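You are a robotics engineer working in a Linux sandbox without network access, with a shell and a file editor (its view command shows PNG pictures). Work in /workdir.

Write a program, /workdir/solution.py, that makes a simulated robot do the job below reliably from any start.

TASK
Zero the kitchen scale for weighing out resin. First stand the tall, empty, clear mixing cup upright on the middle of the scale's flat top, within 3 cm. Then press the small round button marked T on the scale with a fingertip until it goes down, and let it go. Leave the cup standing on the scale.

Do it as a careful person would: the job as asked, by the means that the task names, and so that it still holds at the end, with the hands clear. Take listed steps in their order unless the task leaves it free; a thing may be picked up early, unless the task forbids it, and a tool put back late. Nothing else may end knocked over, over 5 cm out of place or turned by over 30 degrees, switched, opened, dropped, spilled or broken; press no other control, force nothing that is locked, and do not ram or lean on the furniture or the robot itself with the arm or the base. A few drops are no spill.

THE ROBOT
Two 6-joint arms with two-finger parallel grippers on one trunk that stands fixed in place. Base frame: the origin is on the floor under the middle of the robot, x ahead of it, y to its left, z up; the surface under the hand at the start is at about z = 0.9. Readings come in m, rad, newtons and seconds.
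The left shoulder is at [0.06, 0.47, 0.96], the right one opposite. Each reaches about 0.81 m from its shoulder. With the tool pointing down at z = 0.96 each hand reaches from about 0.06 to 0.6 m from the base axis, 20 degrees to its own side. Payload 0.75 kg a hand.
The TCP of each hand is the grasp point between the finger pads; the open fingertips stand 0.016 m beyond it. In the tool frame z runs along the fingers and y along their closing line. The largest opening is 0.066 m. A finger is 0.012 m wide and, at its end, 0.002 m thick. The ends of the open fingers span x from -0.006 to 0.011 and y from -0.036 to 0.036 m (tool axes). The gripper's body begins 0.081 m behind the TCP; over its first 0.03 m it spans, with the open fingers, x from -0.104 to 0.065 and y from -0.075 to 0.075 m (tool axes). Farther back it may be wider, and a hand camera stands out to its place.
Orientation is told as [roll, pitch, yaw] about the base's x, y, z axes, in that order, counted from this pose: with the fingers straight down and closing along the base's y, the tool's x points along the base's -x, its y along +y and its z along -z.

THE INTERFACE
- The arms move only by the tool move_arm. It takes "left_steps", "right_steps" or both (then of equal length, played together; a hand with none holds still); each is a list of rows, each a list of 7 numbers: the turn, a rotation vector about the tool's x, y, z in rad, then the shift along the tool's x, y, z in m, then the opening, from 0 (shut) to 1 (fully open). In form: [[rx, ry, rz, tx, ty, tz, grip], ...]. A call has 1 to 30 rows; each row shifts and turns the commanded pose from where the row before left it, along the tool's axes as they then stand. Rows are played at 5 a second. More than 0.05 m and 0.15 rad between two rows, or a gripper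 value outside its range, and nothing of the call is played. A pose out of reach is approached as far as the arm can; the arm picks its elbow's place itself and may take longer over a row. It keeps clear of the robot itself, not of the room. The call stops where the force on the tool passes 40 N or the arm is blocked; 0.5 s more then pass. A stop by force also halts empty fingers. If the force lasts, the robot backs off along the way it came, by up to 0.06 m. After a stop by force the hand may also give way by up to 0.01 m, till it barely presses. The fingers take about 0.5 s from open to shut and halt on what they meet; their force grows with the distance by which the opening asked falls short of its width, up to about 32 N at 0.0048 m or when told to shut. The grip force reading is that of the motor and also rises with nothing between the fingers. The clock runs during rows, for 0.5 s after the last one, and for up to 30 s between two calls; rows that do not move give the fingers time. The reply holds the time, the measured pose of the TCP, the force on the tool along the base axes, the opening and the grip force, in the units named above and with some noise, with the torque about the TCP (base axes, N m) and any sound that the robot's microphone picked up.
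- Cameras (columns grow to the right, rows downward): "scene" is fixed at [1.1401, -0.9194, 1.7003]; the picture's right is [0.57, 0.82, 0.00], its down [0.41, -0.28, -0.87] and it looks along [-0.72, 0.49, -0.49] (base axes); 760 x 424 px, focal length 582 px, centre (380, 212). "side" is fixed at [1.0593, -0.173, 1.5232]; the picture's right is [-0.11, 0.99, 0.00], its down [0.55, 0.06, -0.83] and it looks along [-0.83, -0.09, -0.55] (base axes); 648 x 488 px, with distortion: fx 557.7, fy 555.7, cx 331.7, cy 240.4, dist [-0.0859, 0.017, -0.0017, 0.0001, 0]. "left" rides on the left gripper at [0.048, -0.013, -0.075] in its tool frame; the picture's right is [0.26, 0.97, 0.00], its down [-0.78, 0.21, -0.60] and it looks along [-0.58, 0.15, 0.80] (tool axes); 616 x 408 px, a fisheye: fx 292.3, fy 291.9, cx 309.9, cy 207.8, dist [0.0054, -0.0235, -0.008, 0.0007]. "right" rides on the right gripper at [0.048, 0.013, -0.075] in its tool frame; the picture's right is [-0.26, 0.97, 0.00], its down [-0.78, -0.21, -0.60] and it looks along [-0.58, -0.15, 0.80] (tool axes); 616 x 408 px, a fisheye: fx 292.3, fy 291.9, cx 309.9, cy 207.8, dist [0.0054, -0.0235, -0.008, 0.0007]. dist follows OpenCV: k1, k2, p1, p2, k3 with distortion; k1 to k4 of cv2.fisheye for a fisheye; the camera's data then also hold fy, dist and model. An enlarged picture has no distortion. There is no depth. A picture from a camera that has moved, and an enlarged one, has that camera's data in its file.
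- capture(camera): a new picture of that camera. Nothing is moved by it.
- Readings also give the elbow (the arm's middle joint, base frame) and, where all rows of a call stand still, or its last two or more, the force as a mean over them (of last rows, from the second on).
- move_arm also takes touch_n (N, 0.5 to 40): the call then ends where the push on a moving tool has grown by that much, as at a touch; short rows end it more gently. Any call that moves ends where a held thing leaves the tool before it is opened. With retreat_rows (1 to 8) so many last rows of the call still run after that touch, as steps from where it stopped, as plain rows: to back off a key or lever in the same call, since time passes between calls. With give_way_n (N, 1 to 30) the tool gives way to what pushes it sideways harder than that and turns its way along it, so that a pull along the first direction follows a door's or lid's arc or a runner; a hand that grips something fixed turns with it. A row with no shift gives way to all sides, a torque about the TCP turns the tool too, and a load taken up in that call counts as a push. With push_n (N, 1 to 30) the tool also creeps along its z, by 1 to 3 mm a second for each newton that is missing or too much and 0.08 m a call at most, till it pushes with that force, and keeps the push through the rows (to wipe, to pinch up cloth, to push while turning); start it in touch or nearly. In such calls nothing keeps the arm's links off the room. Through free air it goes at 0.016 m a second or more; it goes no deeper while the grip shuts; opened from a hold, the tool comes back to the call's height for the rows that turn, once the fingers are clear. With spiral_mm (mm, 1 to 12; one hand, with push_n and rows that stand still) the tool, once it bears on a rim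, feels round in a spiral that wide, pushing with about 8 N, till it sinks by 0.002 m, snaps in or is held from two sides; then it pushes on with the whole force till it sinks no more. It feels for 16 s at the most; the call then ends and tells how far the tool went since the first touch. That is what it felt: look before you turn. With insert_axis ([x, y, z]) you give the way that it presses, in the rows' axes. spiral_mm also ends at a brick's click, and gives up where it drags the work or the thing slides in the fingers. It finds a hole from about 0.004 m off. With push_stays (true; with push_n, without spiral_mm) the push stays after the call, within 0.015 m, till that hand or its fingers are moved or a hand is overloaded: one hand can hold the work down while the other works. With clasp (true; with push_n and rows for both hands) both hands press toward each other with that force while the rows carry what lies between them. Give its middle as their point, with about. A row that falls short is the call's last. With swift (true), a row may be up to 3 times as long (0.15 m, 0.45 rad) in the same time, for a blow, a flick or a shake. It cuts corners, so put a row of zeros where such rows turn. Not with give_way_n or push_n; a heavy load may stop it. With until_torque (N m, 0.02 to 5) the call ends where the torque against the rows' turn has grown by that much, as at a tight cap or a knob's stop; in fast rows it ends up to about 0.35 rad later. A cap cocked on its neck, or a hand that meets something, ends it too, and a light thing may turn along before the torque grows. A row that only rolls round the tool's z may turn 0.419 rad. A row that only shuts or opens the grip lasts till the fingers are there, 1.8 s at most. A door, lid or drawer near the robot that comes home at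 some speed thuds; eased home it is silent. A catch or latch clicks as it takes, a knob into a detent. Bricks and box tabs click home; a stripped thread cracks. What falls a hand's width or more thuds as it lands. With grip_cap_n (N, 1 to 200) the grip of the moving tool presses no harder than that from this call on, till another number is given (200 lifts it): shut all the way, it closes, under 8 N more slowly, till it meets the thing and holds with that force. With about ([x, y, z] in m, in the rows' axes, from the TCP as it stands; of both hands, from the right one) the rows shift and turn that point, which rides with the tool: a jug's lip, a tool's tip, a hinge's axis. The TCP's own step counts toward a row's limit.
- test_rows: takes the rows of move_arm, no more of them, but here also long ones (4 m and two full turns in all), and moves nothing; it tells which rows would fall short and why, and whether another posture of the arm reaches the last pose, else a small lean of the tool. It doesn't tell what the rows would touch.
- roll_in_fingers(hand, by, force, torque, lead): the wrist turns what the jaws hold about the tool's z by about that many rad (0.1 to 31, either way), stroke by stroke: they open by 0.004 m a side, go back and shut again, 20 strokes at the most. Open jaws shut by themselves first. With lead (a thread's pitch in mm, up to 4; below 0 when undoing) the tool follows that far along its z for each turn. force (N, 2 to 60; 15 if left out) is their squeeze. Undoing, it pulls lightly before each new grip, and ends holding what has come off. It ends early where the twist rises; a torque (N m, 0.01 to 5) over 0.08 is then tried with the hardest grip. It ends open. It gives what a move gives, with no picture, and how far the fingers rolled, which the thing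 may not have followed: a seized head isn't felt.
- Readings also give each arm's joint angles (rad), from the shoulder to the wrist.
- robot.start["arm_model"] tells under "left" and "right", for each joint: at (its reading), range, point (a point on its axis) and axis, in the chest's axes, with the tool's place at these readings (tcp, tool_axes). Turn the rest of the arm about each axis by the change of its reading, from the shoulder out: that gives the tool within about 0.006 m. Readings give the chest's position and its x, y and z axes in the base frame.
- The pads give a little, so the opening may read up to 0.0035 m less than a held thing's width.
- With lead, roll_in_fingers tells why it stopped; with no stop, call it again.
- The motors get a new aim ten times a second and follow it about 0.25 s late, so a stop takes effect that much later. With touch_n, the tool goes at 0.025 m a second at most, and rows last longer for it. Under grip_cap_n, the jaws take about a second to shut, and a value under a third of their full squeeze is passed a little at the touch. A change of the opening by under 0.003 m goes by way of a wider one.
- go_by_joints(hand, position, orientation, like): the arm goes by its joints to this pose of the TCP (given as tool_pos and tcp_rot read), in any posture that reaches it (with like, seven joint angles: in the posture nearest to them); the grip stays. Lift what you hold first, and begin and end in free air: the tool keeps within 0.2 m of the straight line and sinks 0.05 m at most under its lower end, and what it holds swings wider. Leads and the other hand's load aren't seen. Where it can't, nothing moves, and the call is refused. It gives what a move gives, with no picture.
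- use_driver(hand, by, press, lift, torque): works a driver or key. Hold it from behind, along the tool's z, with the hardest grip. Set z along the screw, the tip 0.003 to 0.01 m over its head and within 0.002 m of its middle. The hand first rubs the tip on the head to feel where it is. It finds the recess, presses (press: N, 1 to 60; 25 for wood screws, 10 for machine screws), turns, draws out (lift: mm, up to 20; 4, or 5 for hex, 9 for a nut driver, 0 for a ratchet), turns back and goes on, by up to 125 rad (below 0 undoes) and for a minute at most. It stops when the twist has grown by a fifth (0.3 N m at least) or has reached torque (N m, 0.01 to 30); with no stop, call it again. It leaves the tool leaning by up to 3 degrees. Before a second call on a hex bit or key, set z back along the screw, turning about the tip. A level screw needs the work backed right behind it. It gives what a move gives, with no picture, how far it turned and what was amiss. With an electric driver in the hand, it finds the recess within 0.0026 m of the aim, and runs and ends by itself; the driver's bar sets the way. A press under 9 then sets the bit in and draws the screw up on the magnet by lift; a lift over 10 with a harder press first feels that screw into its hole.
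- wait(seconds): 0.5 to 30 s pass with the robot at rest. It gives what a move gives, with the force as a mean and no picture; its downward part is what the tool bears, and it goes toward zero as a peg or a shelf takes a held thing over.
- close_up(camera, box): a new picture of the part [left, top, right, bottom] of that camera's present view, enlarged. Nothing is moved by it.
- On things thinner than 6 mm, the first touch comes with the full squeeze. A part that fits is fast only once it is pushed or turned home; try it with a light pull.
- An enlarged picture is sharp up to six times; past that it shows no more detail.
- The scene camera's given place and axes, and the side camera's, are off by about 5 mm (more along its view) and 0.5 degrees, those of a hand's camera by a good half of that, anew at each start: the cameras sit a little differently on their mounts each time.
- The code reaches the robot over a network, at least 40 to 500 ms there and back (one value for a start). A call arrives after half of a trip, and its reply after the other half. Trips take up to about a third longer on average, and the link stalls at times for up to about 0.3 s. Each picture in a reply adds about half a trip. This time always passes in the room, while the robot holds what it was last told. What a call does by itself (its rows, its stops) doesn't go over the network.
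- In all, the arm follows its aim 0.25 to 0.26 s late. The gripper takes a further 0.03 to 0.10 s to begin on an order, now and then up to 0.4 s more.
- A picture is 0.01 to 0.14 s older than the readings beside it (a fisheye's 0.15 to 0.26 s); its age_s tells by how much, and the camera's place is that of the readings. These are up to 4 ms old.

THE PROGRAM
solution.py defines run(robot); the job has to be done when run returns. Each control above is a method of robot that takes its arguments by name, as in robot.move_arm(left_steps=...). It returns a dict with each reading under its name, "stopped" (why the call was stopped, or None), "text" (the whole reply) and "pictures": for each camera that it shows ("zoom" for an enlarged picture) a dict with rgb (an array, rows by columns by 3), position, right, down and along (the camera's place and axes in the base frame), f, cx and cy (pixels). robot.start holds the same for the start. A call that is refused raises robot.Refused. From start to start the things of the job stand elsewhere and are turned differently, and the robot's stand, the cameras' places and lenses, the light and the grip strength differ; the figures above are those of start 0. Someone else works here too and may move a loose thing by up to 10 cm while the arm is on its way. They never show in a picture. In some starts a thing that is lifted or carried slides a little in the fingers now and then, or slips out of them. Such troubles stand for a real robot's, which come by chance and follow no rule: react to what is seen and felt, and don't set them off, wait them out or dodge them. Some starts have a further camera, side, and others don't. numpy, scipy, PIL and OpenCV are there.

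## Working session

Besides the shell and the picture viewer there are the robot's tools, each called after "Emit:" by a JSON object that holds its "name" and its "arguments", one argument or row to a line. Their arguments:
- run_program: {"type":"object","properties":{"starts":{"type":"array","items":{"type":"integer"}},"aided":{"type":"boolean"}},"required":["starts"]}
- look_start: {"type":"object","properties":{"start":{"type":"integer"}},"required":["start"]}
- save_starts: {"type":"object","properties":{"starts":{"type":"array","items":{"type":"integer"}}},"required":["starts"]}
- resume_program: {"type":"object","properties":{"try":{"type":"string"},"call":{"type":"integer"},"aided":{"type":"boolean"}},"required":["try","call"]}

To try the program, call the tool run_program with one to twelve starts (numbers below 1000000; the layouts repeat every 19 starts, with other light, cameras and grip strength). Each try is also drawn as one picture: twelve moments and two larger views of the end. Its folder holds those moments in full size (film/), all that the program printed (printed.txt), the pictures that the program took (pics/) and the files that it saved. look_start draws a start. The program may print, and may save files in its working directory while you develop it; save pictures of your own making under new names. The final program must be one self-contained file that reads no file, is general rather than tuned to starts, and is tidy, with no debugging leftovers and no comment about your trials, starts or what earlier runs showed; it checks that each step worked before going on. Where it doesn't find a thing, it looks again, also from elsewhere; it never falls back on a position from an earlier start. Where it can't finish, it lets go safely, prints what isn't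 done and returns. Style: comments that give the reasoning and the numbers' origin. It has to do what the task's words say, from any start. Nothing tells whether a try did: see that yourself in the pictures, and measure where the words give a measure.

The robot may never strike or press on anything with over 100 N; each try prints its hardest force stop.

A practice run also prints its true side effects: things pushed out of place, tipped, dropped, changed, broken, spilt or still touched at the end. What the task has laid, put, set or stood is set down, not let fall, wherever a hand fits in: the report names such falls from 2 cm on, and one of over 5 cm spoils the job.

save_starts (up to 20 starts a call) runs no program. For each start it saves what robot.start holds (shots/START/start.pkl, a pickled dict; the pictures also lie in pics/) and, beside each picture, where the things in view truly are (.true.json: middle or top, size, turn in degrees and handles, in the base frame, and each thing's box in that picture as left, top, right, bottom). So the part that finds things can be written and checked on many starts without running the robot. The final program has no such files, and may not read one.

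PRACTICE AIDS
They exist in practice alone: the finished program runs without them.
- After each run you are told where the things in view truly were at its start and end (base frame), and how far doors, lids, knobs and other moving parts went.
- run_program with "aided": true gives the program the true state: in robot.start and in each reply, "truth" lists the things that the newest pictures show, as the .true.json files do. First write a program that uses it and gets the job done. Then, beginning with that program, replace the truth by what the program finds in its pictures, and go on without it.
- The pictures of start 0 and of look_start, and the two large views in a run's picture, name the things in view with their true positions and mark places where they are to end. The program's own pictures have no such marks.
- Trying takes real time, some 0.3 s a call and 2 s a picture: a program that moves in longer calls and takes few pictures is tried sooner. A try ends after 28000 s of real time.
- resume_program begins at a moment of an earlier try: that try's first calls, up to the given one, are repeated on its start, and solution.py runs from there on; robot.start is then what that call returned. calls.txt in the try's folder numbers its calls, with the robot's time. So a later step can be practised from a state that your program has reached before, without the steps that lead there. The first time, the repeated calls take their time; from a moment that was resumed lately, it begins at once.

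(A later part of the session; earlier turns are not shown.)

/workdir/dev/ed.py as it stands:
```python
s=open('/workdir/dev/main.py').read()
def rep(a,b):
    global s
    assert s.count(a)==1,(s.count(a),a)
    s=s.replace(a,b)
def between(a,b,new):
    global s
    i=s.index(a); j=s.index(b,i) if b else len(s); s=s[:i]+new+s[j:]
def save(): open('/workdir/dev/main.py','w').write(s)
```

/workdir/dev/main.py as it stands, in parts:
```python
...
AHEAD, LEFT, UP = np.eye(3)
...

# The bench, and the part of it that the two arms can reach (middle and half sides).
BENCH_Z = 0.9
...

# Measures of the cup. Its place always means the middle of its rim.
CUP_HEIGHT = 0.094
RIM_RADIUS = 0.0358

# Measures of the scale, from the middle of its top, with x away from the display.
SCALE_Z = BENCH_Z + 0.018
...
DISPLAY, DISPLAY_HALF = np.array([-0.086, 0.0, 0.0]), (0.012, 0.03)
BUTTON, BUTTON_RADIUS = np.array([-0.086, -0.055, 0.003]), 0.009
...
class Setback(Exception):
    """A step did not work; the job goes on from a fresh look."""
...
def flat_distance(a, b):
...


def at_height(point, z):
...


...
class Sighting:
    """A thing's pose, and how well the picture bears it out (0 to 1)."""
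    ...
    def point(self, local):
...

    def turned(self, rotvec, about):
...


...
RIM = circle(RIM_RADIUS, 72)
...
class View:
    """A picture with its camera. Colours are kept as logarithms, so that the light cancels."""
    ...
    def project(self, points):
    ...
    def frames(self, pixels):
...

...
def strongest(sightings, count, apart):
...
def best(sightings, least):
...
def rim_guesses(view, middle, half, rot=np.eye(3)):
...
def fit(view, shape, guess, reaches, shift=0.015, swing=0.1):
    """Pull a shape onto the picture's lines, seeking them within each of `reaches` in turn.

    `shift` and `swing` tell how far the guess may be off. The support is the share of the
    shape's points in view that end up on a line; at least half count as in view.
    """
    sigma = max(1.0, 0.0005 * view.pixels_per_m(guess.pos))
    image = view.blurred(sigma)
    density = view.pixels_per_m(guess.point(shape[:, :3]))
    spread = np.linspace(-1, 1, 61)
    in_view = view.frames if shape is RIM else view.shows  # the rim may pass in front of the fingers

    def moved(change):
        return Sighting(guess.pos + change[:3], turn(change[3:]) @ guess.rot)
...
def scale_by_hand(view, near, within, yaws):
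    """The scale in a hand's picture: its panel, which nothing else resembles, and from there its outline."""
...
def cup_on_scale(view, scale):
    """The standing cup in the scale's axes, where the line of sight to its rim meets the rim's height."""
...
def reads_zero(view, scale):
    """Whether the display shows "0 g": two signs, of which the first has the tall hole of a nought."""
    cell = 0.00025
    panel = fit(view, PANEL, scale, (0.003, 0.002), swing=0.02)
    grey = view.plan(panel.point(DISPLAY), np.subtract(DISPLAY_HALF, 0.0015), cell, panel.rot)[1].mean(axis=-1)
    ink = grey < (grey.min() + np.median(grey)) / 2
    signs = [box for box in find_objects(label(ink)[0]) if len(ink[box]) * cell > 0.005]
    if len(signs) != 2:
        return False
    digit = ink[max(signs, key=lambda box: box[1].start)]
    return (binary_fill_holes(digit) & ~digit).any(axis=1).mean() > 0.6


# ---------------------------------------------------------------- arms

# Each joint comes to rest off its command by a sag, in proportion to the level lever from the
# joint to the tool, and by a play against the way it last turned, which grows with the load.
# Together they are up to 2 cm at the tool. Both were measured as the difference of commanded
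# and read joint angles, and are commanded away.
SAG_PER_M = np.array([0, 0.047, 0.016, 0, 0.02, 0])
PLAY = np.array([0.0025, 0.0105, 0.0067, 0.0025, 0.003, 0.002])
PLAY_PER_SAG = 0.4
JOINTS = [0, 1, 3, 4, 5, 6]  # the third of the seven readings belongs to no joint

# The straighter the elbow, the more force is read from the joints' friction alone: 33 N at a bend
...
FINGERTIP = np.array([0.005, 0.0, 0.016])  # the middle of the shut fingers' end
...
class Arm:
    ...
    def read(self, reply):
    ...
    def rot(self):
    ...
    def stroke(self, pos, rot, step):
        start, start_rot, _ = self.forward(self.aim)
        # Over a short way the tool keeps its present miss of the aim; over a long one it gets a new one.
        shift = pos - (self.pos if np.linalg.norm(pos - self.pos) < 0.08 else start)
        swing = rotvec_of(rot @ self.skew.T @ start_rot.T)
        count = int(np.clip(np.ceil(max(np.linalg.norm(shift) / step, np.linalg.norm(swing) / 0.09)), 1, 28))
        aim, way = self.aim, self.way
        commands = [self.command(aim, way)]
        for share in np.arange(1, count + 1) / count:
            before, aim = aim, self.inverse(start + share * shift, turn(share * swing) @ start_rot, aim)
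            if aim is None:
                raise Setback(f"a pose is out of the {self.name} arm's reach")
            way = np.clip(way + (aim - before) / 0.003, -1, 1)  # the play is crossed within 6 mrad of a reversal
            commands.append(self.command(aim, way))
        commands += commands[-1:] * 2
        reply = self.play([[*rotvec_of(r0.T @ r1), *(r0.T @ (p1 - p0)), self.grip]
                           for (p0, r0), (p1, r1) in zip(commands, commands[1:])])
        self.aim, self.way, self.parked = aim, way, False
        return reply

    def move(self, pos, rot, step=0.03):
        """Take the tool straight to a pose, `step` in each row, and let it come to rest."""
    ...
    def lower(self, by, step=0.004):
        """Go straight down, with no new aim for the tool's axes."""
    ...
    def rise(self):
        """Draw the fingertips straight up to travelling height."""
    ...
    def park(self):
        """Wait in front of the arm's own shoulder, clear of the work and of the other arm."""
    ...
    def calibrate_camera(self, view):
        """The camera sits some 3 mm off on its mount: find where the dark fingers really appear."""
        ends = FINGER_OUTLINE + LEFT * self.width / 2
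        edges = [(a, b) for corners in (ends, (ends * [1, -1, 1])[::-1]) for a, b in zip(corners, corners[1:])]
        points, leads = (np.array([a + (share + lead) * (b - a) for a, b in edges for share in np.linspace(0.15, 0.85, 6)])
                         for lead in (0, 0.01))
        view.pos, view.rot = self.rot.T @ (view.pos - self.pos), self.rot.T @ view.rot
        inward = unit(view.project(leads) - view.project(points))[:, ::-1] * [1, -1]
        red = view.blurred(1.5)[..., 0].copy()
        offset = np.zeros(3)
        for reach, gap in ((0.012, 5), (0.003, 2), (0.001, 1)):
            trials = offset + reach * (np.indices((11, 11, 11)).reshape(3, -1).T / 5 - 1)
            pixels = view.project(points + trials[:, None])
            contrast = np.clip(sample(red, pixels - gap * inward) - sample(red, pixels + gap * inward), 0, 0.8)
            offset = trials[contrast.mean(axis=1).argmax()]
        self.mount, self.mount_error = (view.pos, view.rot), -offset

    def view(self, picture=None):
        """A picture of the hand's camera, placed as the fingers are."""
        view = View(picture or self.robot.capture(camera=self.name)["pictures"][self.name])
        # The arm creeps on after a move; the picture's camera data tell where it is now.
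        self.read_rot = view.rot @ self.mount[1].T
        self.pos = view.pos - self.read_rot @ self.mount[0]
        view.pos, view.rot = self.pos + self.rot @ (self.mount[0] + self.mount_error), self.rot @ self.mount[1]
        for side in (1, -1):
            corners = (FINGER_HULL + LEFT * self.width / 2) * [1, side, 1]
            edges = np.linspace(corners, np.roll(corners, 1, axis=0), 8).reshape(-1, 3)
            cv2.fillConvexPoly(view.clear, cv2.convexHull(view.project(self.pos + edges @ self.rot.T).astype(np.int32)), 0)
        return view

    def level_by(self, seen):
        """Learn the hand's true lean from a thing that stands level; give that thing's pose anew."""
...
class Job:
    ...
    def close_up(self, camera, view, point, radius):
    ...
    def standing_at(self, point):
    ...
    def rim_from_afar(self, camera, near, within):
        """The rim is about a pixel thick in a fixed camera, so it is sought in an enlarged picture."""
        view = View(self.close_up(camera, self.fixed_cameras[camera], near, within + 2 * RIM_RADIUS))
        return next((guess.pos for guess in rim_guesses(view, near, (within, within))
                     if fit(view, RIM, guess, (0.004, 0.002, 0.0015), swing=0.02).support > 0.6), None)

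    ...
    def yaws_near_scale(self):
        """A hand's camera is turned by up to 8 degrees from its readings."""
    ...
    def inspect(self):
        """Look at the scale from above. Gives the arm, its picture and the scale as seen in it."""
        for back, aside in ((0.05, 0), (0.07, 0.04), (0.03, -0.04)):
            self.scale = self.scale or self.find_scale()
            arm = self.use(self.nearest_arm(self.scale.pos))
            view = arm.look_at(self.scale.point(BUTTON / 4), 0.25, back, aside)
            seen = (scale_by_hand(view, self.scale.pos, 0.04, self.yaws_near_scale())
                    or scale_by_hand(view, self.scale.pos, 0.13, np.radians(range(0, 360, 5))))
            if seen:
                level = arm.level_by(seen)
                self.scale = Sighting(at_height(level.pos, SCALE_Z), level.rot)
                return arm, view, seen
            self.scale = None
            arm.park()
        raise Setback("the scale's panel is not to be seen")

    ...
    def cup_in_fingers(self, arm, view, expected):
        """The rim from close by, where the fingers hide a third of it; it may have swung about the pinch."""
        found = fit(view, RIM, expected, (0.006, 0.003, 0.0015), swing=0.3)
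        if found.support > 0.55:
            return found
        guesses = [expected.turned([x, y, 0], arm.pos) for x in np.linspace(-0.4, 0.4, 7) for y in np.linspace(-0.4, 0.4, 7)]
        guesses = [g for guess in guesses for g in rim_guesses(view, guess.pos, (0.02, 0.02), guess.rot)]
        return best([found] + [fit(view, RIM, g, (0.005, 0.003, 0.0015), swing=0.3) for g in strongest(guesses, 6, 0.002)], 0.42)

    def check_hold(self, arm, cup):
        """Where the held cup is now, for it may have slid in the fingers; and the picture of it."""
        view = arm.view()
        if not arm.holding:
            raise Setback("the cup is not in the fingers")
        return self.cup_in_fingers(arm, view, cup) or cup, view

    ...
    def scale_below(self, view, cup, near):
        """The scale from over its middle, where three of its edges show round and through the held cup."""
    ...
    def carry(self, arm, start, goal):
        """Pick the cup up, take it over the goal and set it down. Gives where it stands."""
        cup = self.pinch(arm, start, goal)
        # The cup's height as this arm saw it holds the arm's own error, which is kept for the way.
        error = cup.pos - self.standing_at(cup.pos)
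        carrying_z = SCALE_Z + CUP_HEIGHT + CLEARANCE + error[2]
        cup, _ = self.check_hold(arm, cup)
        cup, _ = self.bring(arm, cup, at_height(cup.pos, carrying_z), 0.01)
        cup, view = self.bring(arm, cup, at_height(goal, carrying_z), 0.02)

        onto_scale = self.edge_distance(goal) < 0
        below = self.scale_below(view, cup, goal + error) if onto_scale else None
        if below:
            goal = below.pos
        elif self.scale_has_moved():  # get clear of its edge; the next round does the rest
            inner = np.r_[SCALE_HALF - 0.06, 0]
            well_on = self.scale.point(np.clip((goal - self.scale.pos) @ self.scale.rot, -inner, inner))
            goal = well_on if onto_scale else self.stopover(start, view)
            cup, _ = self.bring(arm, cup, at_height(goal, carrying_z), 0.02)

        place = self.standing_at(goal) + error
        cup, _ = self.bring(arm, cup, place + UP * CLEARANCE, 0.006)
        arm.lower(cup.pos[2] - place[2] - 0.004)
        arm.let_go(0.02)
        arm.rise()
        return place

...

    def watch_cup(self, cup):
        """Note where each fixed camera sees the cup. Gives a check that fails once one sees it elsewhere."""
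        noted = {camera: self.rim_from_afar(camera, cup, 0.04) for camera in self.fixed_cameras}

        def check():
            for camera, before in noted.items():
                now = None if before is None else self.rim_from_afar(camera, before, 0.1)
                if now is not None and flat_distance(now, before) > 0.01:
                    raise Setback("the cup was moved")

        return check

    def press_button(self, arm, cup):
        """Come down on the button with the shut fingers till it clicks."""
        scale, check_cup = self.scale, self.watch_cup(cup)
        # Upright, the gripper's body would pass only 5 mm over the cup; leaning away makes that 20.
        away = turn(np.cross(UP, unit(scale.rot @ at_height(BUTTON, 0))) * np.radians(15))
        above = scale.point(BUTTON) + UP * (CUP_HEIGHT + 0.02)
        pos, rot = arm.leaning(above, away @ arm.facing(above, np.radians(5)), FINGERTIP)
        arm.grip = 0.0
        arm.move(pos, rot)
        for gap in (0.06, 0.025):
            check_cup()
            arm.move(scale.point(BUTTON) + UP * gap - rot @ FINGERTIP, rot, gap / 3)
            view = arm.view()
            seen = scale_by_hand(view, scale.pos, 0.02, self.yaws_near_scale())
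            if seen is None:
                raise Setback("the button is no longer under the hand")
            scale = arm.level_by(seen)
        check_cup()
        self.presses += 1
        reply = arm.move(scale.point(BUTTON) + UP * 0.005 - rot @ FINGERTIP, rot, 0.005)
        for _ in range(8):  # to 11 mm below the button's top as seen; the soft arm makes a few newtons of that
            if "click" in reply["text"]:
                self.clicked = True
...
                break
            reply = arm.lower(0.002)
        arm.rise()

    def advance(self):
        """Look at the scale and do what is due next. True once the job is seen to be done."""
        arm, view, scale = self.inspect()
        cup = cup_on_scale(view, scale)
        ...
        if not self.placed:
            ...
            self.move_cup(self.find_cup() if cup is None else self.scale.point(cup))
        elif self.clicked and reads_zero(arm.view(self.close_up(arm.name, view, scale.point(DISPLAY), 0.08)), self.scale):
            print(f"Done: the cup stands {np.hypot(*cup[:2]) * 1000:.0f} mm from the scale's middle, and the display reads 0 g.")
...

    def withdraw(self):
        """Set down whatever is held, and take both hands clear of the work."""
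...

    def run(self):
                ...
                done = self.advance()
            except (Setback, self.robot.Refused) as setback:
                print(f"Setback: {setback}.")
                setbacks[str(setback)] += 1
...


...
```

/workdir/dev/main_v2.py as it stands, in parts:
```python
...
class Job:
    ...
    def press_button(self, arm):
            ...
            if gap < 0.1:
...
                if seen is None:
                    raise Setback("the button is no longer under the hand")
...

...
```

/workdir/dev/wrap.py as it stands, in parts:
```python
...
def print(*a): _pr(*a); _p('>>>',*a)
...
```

Emit:
{"name": "run_program", "arguments": {
  "starts": [36,38,39,44,45,49],
  "aided": true
}}

```text
start 36: the program ran to its end; ended at 138 s after 85 calls; force stops 0; side effects: none; picture: runs/019_start36/film.png
truly, at the start (base frame, m): mixing cup middle [0.44, -0.04, 0.947], turned -90.0 degrees; kitchen scale pan top [0.378, 0.161, 0.918], turned -86.0 degrees; kitchen scale tare button middle [0.278, 0.099, 0.919], slid to -0.0 (shut 0.0, open 0.002); kitchen scale middle [0.36, 0.16, 0.909], turned -86.0 degrees; dial middle [0.54, 0.29, 0.948], turned to 0.0 degrees (shut 0.0, open 355.0); kitchen timer middle [0.54, 0.29, 0.917], turned -75.0 degrees; cups drawer middle [0.464, 0.034, 0.746], slid to 0.0 (shut 0.0, open 0.33)
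truly, at the end (base frame, m): mixing cup middle [0.359, 0.162, 0.965], turned -65.0 degrees; kitchen scale pan top [0.378, 0.161, 0.918], turned -86.0 degrees; kitchen scale tare button middle [0.278, 0.099, 0.919], slid to -0.0 (shut 0.0, open 0.002); dial middle [0.54, 0.29, 0.948], turned to 0.0 degrees (shut 0.0, open 355.0); kitchen timer middle [0.54, 0.29, 0.917], turned -75.0 degrees; kitchen scale middle [0.36, 0.16, 0.909], turned -86.0 degrees; tape drawer middle [0.464, -0.361, 0.746], slid to 0.0 (shut 0.0, open 0.33)
truly, parts that move: kitchen scale tare button slides from 0 (shut) to 2 (open) mm: -0 at the start, -0 to 2 on the way, -0 at the end; dial turns from 0 (shut) to 355 (open) degrees: 0 at the start, 0 to 0 on the way, 0 at the end; cups drawer slides from 0 (shut) to 330 (open) mm: 0 at the start, 0 to 0 on the way, 0 at the end; tape drawer slides from 0 (shut) to 330 (open) mm: 0 at the start, 0 to 0 on the way, 0 at the end
Setback: the cup is no longer under the hand.
Done: the cup stands 4 mm from the scale's middle, and the display reads 0 g.

start 38: the program ran to its end; ended at 104 s after 79 calls; force stops 0; side effects: none; picture: runs/019_start38/film.png
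truly, at the start (base frame, m): mixing cup middle [0.529, -0.157, 0.947], turned 123.0 degrees; kitchen scale pan top [0.38, 0.061, 0.918], turned -86.0 degrees; kitchen scale tare button middle [0.28, -0.001, 0.919], slid to -0.0 (shut 0.0, open 0.002); kitchen scale middle [0.362, 0.06, 0.909], turned -86.0 degrees; dial middle [0.542, 0.19, 0.948], turned to 0.0 degrees (shut 0.0, open 355.0); kitchen timer middle [0.542, 0.19, 0.917], turned -75.0 degrees; cups drawer middle [0.464, -0.066, 0.746], slid to 0.0 (shut 0.0, open 0.33)
truly, at the end (base frame, m): mixing cup middle [0.363, 0.058, 0.965], turned 163.0 degrees; kitchen scale pan top [0.38, 0.061, 0.918], turned -86.0 degrees; kitchen scale tare button middle [0.28, -0.001, 0.919], slid to -0.0 (shut 0.0, open 0.002); dial middle [0.542, 0.19, 0.948], turned to 0.0 degrees (shut 0.0, open 355.0); tape drawer middle [0.464, -0.461, 0.746], slid to 0.0 (shut 0.0, open 0.33); kitchen timer middle [0.542, 0.19, 0.917], turned -75.0 degrees
truly, parts that move: kitchen scale tare button slides from 0 (shut) to 2 (open) mm: -0 at the start, -0 to 2 on the way, -0 at the end; dial turns from 0 (shut) to 355 (open) degrees: 0 at the start, 0 to 0 on the way, 0 at the end; cups drawer slides from 0 (shut) to 330 (open) mm: 0 at the start, 0 to 0 on the way, 0 at the end; tape drawer slides from 0 (shut) to 330 (open) mm: 0 at the start, 0 to 0 on the way, 0 at the end
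fake [-50. -63.   0.]
Done: the cup stands 3 mm from the scale's middle, and the display reads 0 g.

start 39: the program ran to its end; ended at 162 s after 98 calls; force stops 0; side effects: none; picture: runs/019_start39/film.png
truly, at the start (base frame, m): mixing cup middle [0.536, -0.106, 0.947], turned 57.0 degrees; kitchen scale pan top [0.518, 0.111, 0.918], turned -86.0 degrees; kitchen scale tare button middle [0.418, 0.049, 0.919], slid to -0.0 (shut 0.0, open 0.002); kitchen scale middle [0.5, 0.11, 0.909], turned -86.0 degrees; tools drawer middle [0.463, -0.806, 0.746], slid to 0.0 (shut 0.0, open 0.33); dial middle [0.68, 0.24, 0.948], turned to 0.0 degrees (shut 0.0, open 355.0); putty plug middle [0.729, -0.845, 1.007], turned -90.0 degrees; kitchen timer middle [0.68, 0.24, 0.917], turned -75.0 degrees; vase middle [0.729, -0.845, 0.96], turned -90.0 degrees; cups drawer middle [0.464, -0.016, 0.746], slid to 0.0 (shut 0.0, open 0.33)
truly, at the end (base frame, m): mixing cup middle [0.498, 0.109, 0.965], turned 106.0 degrees; kitchen scale pan top [0.518, 0.111, 0.918], turned -86.0 degrees; kitchen scale tare button middle [0.418, 0.049, 0.919], slid to -0.0 (shut 0.0, open 0.002); tape drawer middle [0.463, -0.411, 0.746], slid to 0.0 (shut 0.0, open 0.33)
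truly, parts that move: kitchen scale tare button slides from 0 (shut) to 2 (open) mm: -0 at the start, -0 to 2 on the way, -0 at the end; tools drawer slides from 0 (shut) to 330 (open) mm: 0 at the start, 0 to 0 on the way, 0 at the end; dial turns from 0 (shut) to 355 (open) degrees: 0 at the start, 0 to 0 on the way, 0 at the end; cups drawer slides from 0 (shut) to 330 (open) mm: 0 at the start, 0 to 0 on the way, 0 at the end; tape drawer slides from 0 (shut) to 330 (open) mm: 0 at the start, 0 to 0 on the way, 0 at the end
fake [ 51. -61.   0.]
Setback: the cup is no longer under the hand.
Done: the cup stands 3 mm from the scale's middle, and the display reads 0 g.

start 44: the program ran to its end; ended at 130 s after 91 calls; force stops 0; side effects: none; picture: runs/019_start44/film.png
truly, at the start (base frame, m): mixing cup middle [0.536, -0.151, 0.947], turned -85.0 degrees; kitchen scale pan top [0.404, 0.061, 0.918], turned -86.0 degrees; kitchen scale tare button middle [0.304, -0.001, 0.919], slid to -0.0 (shut 0.0, open 0.002); kitchen scale middle [0.386, 0.06, 0.909], turned -86.0 degrees; dial middle [0.566, 0.19, 0.948], turned to 0.0 degrees (shut 0.0, open 355.0); kitchen timer middle [0.566, 0.19, 0.917], turned -75.0 degrees; cups drawer middle [0.464, -0.066, 0.746], slid to 0.0 (shut 0.0, open 0.33)
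truly, at the end (base frame, m): mixing cup middle [0.387, 0.058, 0.965], turned -55.0 degrees; kitchen scale pan top [0.404, 0.061, 0.918], turned -86.0 degrees; kitchen scale tare button middle [0.304, -0.001, 0.919], slid to -0.0 (shut 0.0, open 0.002); tape drawer middle [0.464, -0.461, 0.746], slid to 0.0 (shut 0.0, open 0.33); dial middle [0.566, 0.19, 0.948], turned to 0.0 degrees (shut 0.0, open 355.0)
truly, parts that move: kitchen scale tare button slides from 0 (shut) to 2 (open) mm: -0 at the start, -0 to 2 on the way, -0 at the end; dial turns from 0 (shut) to 355 (open) degrees: 0 at the start, 0 to 0 on the way, 0 at the end; cups drawer slides from 0 (shut) to 330 (open) mm: 0 at the start, 0 to 0 on the way, 0 at the end; tape drawer slides from 0 (shut) to 330 (open) mm: 0 at the start, 0 to 0 on the way, 0 at the end
fake [ 79. -11.   0.]
Done: the cup stands 1 mm from the scale's middle, and the display reads 0 g.

start 45: the program ran to its end; ended at 121 s after 88 calls; force stops 0; side effects: none; picture: runs/019_start45/film.png
truly, at the start (base frame, m): mixing cup middle [0.422, -0.09, 0.947], turned -90.0 degrees; kitchen scale pan top [0.36, 0.111, 0.918], turned -86.0 degrees; kitchen scale tare button middle [0.26, 0.049, 0.919], slid to -0.0 (shut 0.0, open 0.002); kitchen scale middle [0.342, 0.11, 0.909], turned -86.0 degrees; dial middle [0.522, 0.24, 0.948], turned to 0.0 degrees (shut 0.0, open 355.0); kitchen timer middle [0.522, 0.24, 0.917], turned -75.0 degrees; cups drawer middle [0.464, -0.016, 0.746], slid to 0.0 (shut 0.0, open 0.33)
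truly, at the end (base frame, m): mixing cup middle [0.341, 0.11, 0.965], turned -82.0 degrees; kitchen scale pan top [0.36, 0.111, 0.918], turned -86.0 degrees; kitchen scale tare button middle [0.26, 0.049, 0.919], slid to -0.0 (shut 0.0, open 0.002); dial middle [0.522, 0.24, 0.948], turned to 0.0 degrees (shut 0.0, open 355.0); kitchen timer middle [0.522, 0.24, 0.917], turned -75.0 degrees; kitchen scale middle [0.342, 0.11, 0.909], turned -86.0 degrees; tape drawer middle [0.463, -0.411, 0.746], slid to 0.0 (shut 0.0, open 0.33)
truly, parts that move: kitchen scale tare button slides from 0 (shut) to 2 (open) mm: -0 at the start, -0 to 2 on the way, -0 at the end; dial turns from 0 (shut) to 355 (open) degrees: 0 at the start, 0 to 0 on the way, 0 at the end; cups drawer slides from 0 (shut) to 330 (open) mm: 0 at the start, 0 to 0 on the way, 0 at the end; tape drawer slides from 0 (shut) to 330 (open) mm: 0 at the start, 0 to 0 on the way, 0 at the end
fake [33. 73.  0.]
Done: the cup stands 2 mm from the scale's middle, and the display reads 0 g.

start 49: the program ran to its end; ended at 139 s after 86 calls; force stops 0; side effects: none; picture: runs/019_start49/film.png
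truly, at the start (base frame, m): mixing cup middle [0.542, -0.052, 0.947], turned 160.0 degrees; kitchen scale pan top [0.527, 0.161, 0.918], turned -86.0 degrees; kitchen scale tare button middle [0.427, 0.099, 0.919], slid to -0.0 (shut 0.0, open 0.002); kitchen scale middle [0.509, 0.16, 0.909], turned -86.0 degrees; putty plug middle [0.73, -0.794, 1.007], turned -90.0 degrees; vase middle [0.73, -0.794, 0.96], turned -90.0 degrees; cups drawer middle [0.464, 0.034, 0.746], slid to 0.0 (shut 0.0, open 0.33); dial middle [0.689, 0.29, 0.948], turned to 0.0 degrees (shut 0.0, open 355.0); kitchen timer middle [0.689, 0.29, 0.917], turned -75.0 degrees; carpenter pencil middle [0.599, -1.008, 0.904], turned -122.0 degrees
truly, at the end (base frame, m): mixing cup middle [0.515, 0.164, 0.965], turned -166.0 degrees; kitchen scale pan top [0.527, 0.161, 0.918], turned -86.0 degrees; kitchen scale tare button middle [0.427, 0.099, 0.919], slid to -0.0 (shut 0.0, open 0.002); tape drawer middle [0.464, -0.361, 0.746], slid to 0.0 (shut 0.0, open 0.33); kitchen scale middle [0.509, 0.16, 0.909], turned -86.0 degrees
truly, parts that move: kitchen scale tare button slides from 0 (shut) to 2 (open) mm: -0 at the start, -0 to 2 on the way, -0 at the end; cups drawer slides from 0 (shut) to 330 (open) mm: 0 at the start, 0 to 0 on the way, 0 at the end; dial turns from 0 (shut) to 355 (open) degrees: 0 at the start, 0 to 0 on the way, 0 at the end; tape drawer slides from 0 (shut) to 330 (open) mm: 0 at the start, 0 to 0 on the way, 0 at the end
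fake [ 79. -11.   0.]
Done: the cup stands 6 mm from the scale's middle, and the display reads 0 g.
```

```bash
cd /workdir/dev && cat > ed11.py <<'EOF'
from ed import *
between('''    def watch_cup(self, cup):''','''        def check():''','''    def watch_cup(self, arm, cup):
        """Note where each fixed camera sees the cup. Gives a check that fails once one sees it elsewhere."""
        noted = {camera: self.rim_from_afar(camera, self.scale.point(cup), 0.04) for camera in self.fixed_cameras}
        again = cup_on_scale(arm.view(), self.scale)  # the notes hold only if it has stayed put meanwhile
        if again is None or flat_distance(again, cup) > 0.01:
            raise Setback("the cup was moved")

''')
rep('''    def press_button(self, arm, cup):''','''    def press_button(self, arm, check_cup):''')
rep('''        scale, check_cup = self.scale, self.watch_cup(cup)
''','''        scale = self.scale
''')
between('''        elif self.clicked and reads_zero''','''    def withdraw''','''            return False
        check_cup = self.watch_cup(arm, cup)
        if self.clicked:
            display = arm.view(self.close_up(arm.name, view, scale.point(DISPLAY), 0.08))
            if reads_zero(display, self.scale):
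                arm.park()
                check_cup()
                print(f"Done: the cup stands {np.hypot(*cup[:2]) * 1000:.0f} mm from the scale's middle, "
                      "and the display reads 0 g.")
                return True
        if self.presses == 3:
            raise Setback("the scale does not go to zero")
        self.press_button(arm, check_cup)
        return False

''')
rep('''        view = View(self.close_up(camera, self.fixed_cameras[camera], near, within + 2 * RIM_RADIUS))
''','''        whole = self.fixed_cameras[camera]
        if not whole.frames(whole.project(near)):
            return None
        view = View(self.close_up(camera, whole, near, within + 2 * RIM_RADIUS))
''')
# origins of the numbers
rep('''# The bench, and the part of it that the two arms can reach (middle and half sides).''',
    '''# The bench's height as given, and the part of it within the arms' 0.81 m (middle and half sides).''')
rep('''# Measures of the cup. Its place always means the middle of its rim.''',
    '''# The cup, measured in pictures from known camera places. Its place always means the middle of its rim.''')
rep('''# Measures of the scale, from the middle of its top, with x away from the display.''',
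    '''# The scale, measured likewise: from the middle of its top, with x away from the display.''')
rep('''    shape's points in view that end up on a line; at least half count as in view.
''','''    shape's points in view that end up on a line; at least half count as in view. The true
    thing gets 0.6 if partly hidden and up to 1; chance lines seldom get over 0.5.
''')
rep('''        count = int(np.clip(''','''        # A call takes 30 rows of up to 0.15 rad; the last two stand still, for the arm to catch up.
        count = int(np.clip(''')
rep('''        points, leads = (np.array([a + (share + lead) * (b - a) for a, b in edges for share in np.linspace(0.15, 0.85, 6)])
                         for lead in (0, 0.01))
''','''        shares = np.linspace(0.15, 0.85, 6)
        points, leads = (np.array([a + (share + lead) * (b - a) for a, b in edges for share in shares])
                         for lead in (0, 0.01))
''')
rep('''            cv2.fillConvexPoly(view.clear, cv2.convexHull(view.project(self.pos + edges @ self.rot.T).astype(np.int32)), 0)
''','''            pixels = view.project(self.pos + edges @ self.rot.T).astype(np.int32)
            cv2.fillConvexPoly(view.clear, cv2.convexHull(pixels), 0)
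''')
between('''        guesses = [expected.turned([x, y, 0]''','''    def check_hold''','''        swings = np.linspace(-0.4, 0.4, 7)
        swung = [expected.turned([x, y, 0], arm.pos) for x in swings for y in swings]
        guesses = [guess for cup in swung for guess in rim_guesses(view, cup.pos, (0.02, 0.02), cup.rot)]
        fits = [fit(view, RIM, guess, (0.005, 0.003, 0.0015), swing=0.3) for guess in strongest(guesses, 6, 0.002)]
        return best([found, *fits], 0.42)

''')
rep('''            except (Setback, self.robot.Refused) as setback:
''','''            except Exception as setback:  # a refused call or an unreadable picture is a setback too
''')
save()
EOF
python ed11.py; awk 'length>120{print FILENAME": "FNR": "length}' main.py; python -m pyflakes main.py 2>&1 | head; python - <<'EOF'
import re,ast
s=open('/workdir/dev/main.py').read(); t=ast.parse(s)
names={n.name for n in ast.walk(t) if isinstance(n,(ast.FunctionDef,ast.ClassDef))}|set(re.findall(r'\b[A-Z][A-Z_]{2,}\b',s))
print([n for n in names if len(re.findall(r'\b'+n+r'\b',s))<2])
EOF
grep -n -i -E 'start|trial|run[s ]|tried' main.py | grep '#\|"""'; sed -n '/^class Job/,$p' main.py | sed -n '/def stopover/,/def sight_cup/p;/def watch_cup/,$p'
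```

```text
python3.13: No module named pyflakes
['INTER_LINEAR', 'BORDER_REPLICATE']
189:    """How well a shape, put on each cell of a plan, runs along the plan's lines.
688:        # The fingers' run along the wall is kept to 13 mm, and centred where the wall is parallel to the pads.
    def stopover(self, cup, hand_view):
        """A bare spot of the bench that is easy to reach both from the cup's side and from the scale's."""
        cell, bare = 0.005, False
        for view in (hand_view, *self.fixed_views()):
            points, image, shown = view.plan(at_height(AREA_MIDDLE, BENCH_Z), AREA_HALF, cell)
            red, blue = image[..., 0], image[..., 2]
            wood = shown & (red - blue > 0.12)  # even under a sheen
            # The top surely reaches under the things. Nearer to the robot, only clear and bright wood
            # counts, seen from beyond: from the robot's side the bench's front looks like its top.
            sure = points[..., 0] > min(cup[0] - 0.03, self.scale.pos[0] - 0.05)
            bright = red > np.median(np.r_[red[wood & sure], red.max()]) - 0.35
            bare |= wood & (sure | (points[..., 0] < view.pos[0]) & (greyness(image) < 0.8) & bright)
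        bare |= flat_distance(points, cup) < 0.065
        bare = cv2.blur(bare.astype(np.float32), (round(0.09 / cell),) * 2) > 0.93  # all but its bolt holes
        # The cup's foot, 27 mm in radius, then stays 4 cm from the scale.
        spots = np.vstack([points[bare & (self.edge_distance(points) > 0.07)], at_height(cup, BENCH_Z)])
        stretch = np.maximum(self.nearest_arm(cup).stretch(spots), self.nearest_arm(self.scale.pos).stretch(spots))
        return spots[np.argmin(np.maximum(stretch, FIRM_REACH - 0.02) + 0.1 * flat_distance(spots, cup))]

    def sight_cup(self, arm, near):
    def watch_cup(self, arm, cup):
        """Note where each fixed camera sees the cup. Gives a check that fails once one sees it elsewhere."""
        noted = {camera: self.rim_from_afar(camera, self.scale.point(cup), 0.04) for camera in self.fixed_cameras}
        again = cup_on_scale(arm.view(), self.scale)  # the notes hold only if it has stayed put meanwhile
        if again is None or flat_distance(again, cup) > 0.01:
            raise Setback("the cup was moved")

        def check():
            for camera, before in noted.items():
                now = None if before is None else self.rim_from_afar(camera, before, 0.1)
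                if now is not None and flat_distance(now, before) > 0.01:
                    raise Setback("the cup was moved")

        return check

    def press_button(self, arm, check_cup):
        """Come down on the button with the shut fingers till it clicks."""
        scale = self.scale
        # Upright, the gripper's body would pass only 5 mm over the cup; leaning away makes that 20.
        away = turn(np.cross(UP, unit(scale.rot @ at_height(BUTTON, 0))) * np.radians(15))
        above = scale.point(BUTTON) + UP * (CUP_HEIGHT + 0.02)
        pos, rot = arm.leaning(above, away @ arm.facing(above, np.radians(5)), FINGERTIP)
        arm.grip = 0.0
        arm.move(pos, rot)
        for gap in (0.06, 0.025):
            check_cup()
            arm.move(scale.point(BUTTON) + UP * gap - rot @ FINGERTIP, rot, gap / 3)
            view = arm.view()
            seen = scale_by_hand(view, scale.pos, 0.02, self.yaws_near_scale())
            if seen is None:
                raise Setback("the button is no longer under the hand")
            scale = arm.level_by(seen)
        check_cup()
        self.presses += 1
        reply = arm.move(scale.point(BUTTON) + UP * 0.005 - rot @ FINGERTIP, rot, 0.005)
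        for _ in range(8):  # to 11 mm below the button's top as seen; the soft arm makes a few newtons of that
            if "click" in reply["text"]:
                self.clicked = True
                arm.lower(0.004, 0.002)  # it clicks halfway down: follow through
                break
            reply = arm.lower(0.002)
        arm.rise()

    def advance(self):
        """Look at the scale and do what is due next. True once the job is seen to be done."""
        arm, view, scale = self.inspect()
        cup = cup_on_scale(view, scale)
        self.placed = cup is not None and np.hypot(*cup[:2]) < CENTRED
        if not self.placed:
            self.clicked, self.presses = False, 0  # a press counts only after the cup is in place
            self.move_cup(self.find_cup() if cup is None else self.scale.point(cup))
            return False
        check_cup = self.watch_cup(arm, cup)
        if self.clicked:
            display = arm.view(self.close_up(arm.name, view, scale.point(DISPLAY), 0.08))
            if reads_zero(display, self.scale):
                arm.park()
                check_cup()
                print(f"Done: the cup stands {np.hypot(*cup[:2]) * 1000:.0f} mm from the scale's middle, "
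                      "and the display reads 0 g.")
                return True
        if self.presses == 3:
            raise Setback("the scale does not go to zero")
        self.press_button(arm, check_cup)
        return False

    def withdraw(self):
        """Set down whatever is held, and take both hands clear of the work."""
        for arm in self.arms:
            with suppress(Setback, self.robot.Refused):
                if arm.holding:
                    arm.let_go(0.05)
            with suppress(Setback, self.robot.Refused):
                if arm.holding:  # it could go no lower
                    arm.set_grip(GRIP_STAGES)
                arm.park()

    def run(self):
        for arm in self.arms:
            arm.anchor()
        done, setbacks = False, Counter()
        for _ in range(12):  # three rounds if nothing goes wrong
            try:
                done = self.advance()
            except Exception as setback:  # a refused call or an unreadable picture is a setback too
                print(f"Setback: {setback}.")
                setbacks[str(setback)] += 1
                self.withdraw()
            if done or 5 in setbacks.values():  # what comes up five times is no accident
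                break
        self.withdraw()
        if not self.placed:
            print("Not done: the cup does not stand on the middle of the scale, and the scale is not zeroed with it.")
        elif not done:
            print("Not done: the cup stands on the scale, but the scale was not seen to go to zero.")


def run(robot):
    Job(robot).run()
```

```bash
cd /workdir/dev && cat > ed12.py <<'EOF'
from ed import *
rep('''                level = arm.level_by(seen)
                self.scale = Sighting(at_height(level.pos, SCALE_Z), level.rot)
''','''                self.scale = arm.level_by(seen)
''')
rep('''self.scale_below(view, cup, goal + error) if''','''self.scale_below(view, cup, at_height(goal, SCALE_Z) + error) if''')
rep('''        noted = {camera: self.rim_from_afar(camera, self.scale.point(cup), 0.04) for camera in self.fixed_cameras}
''','''        place = self.standing_at(self.scale.point(cup))
        noted = {camera: self.rim_from_afar(camera, place, 0.04) for camera in self.fixed_cameras}
''')
between('''        reply = arm.move(scale.point(BUTTON) + UP * 0.005''','''        arm.rise()

    def advance''','''        reply = arm.move(scale.point(BUTTON) + UP * 0.005 - rot @ FINGERTIP, rot, 0.005)
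        for _ in range(8):  # to 11 mm below the button's top as seen; the soft arm makes a few newtons of that
            if "click" not in reply["text"]:
                reply = arm.lower(0.002)
        self.clicked = "click" in reply["text"]
        if self.clicked:
            arm.lower(0.004, 0.002)  # it clicks halfway down: follow through
''')
rep('''            view = arm.view()
            seen = scale_by_hand(view, scale.pos, 0.02, self.yaws_near_scale())
''','''            seen = scale_by_hand(arm.view(), scale.pos, 0.02, self.yaws_near_scale())
''')
save()
EOF
python ed12.py; awk 'length>120{print FILENAME": "FNR": "length}' main.py; cp main.py ../solution.py; python -c "import main"
```

```text
(no output)
```

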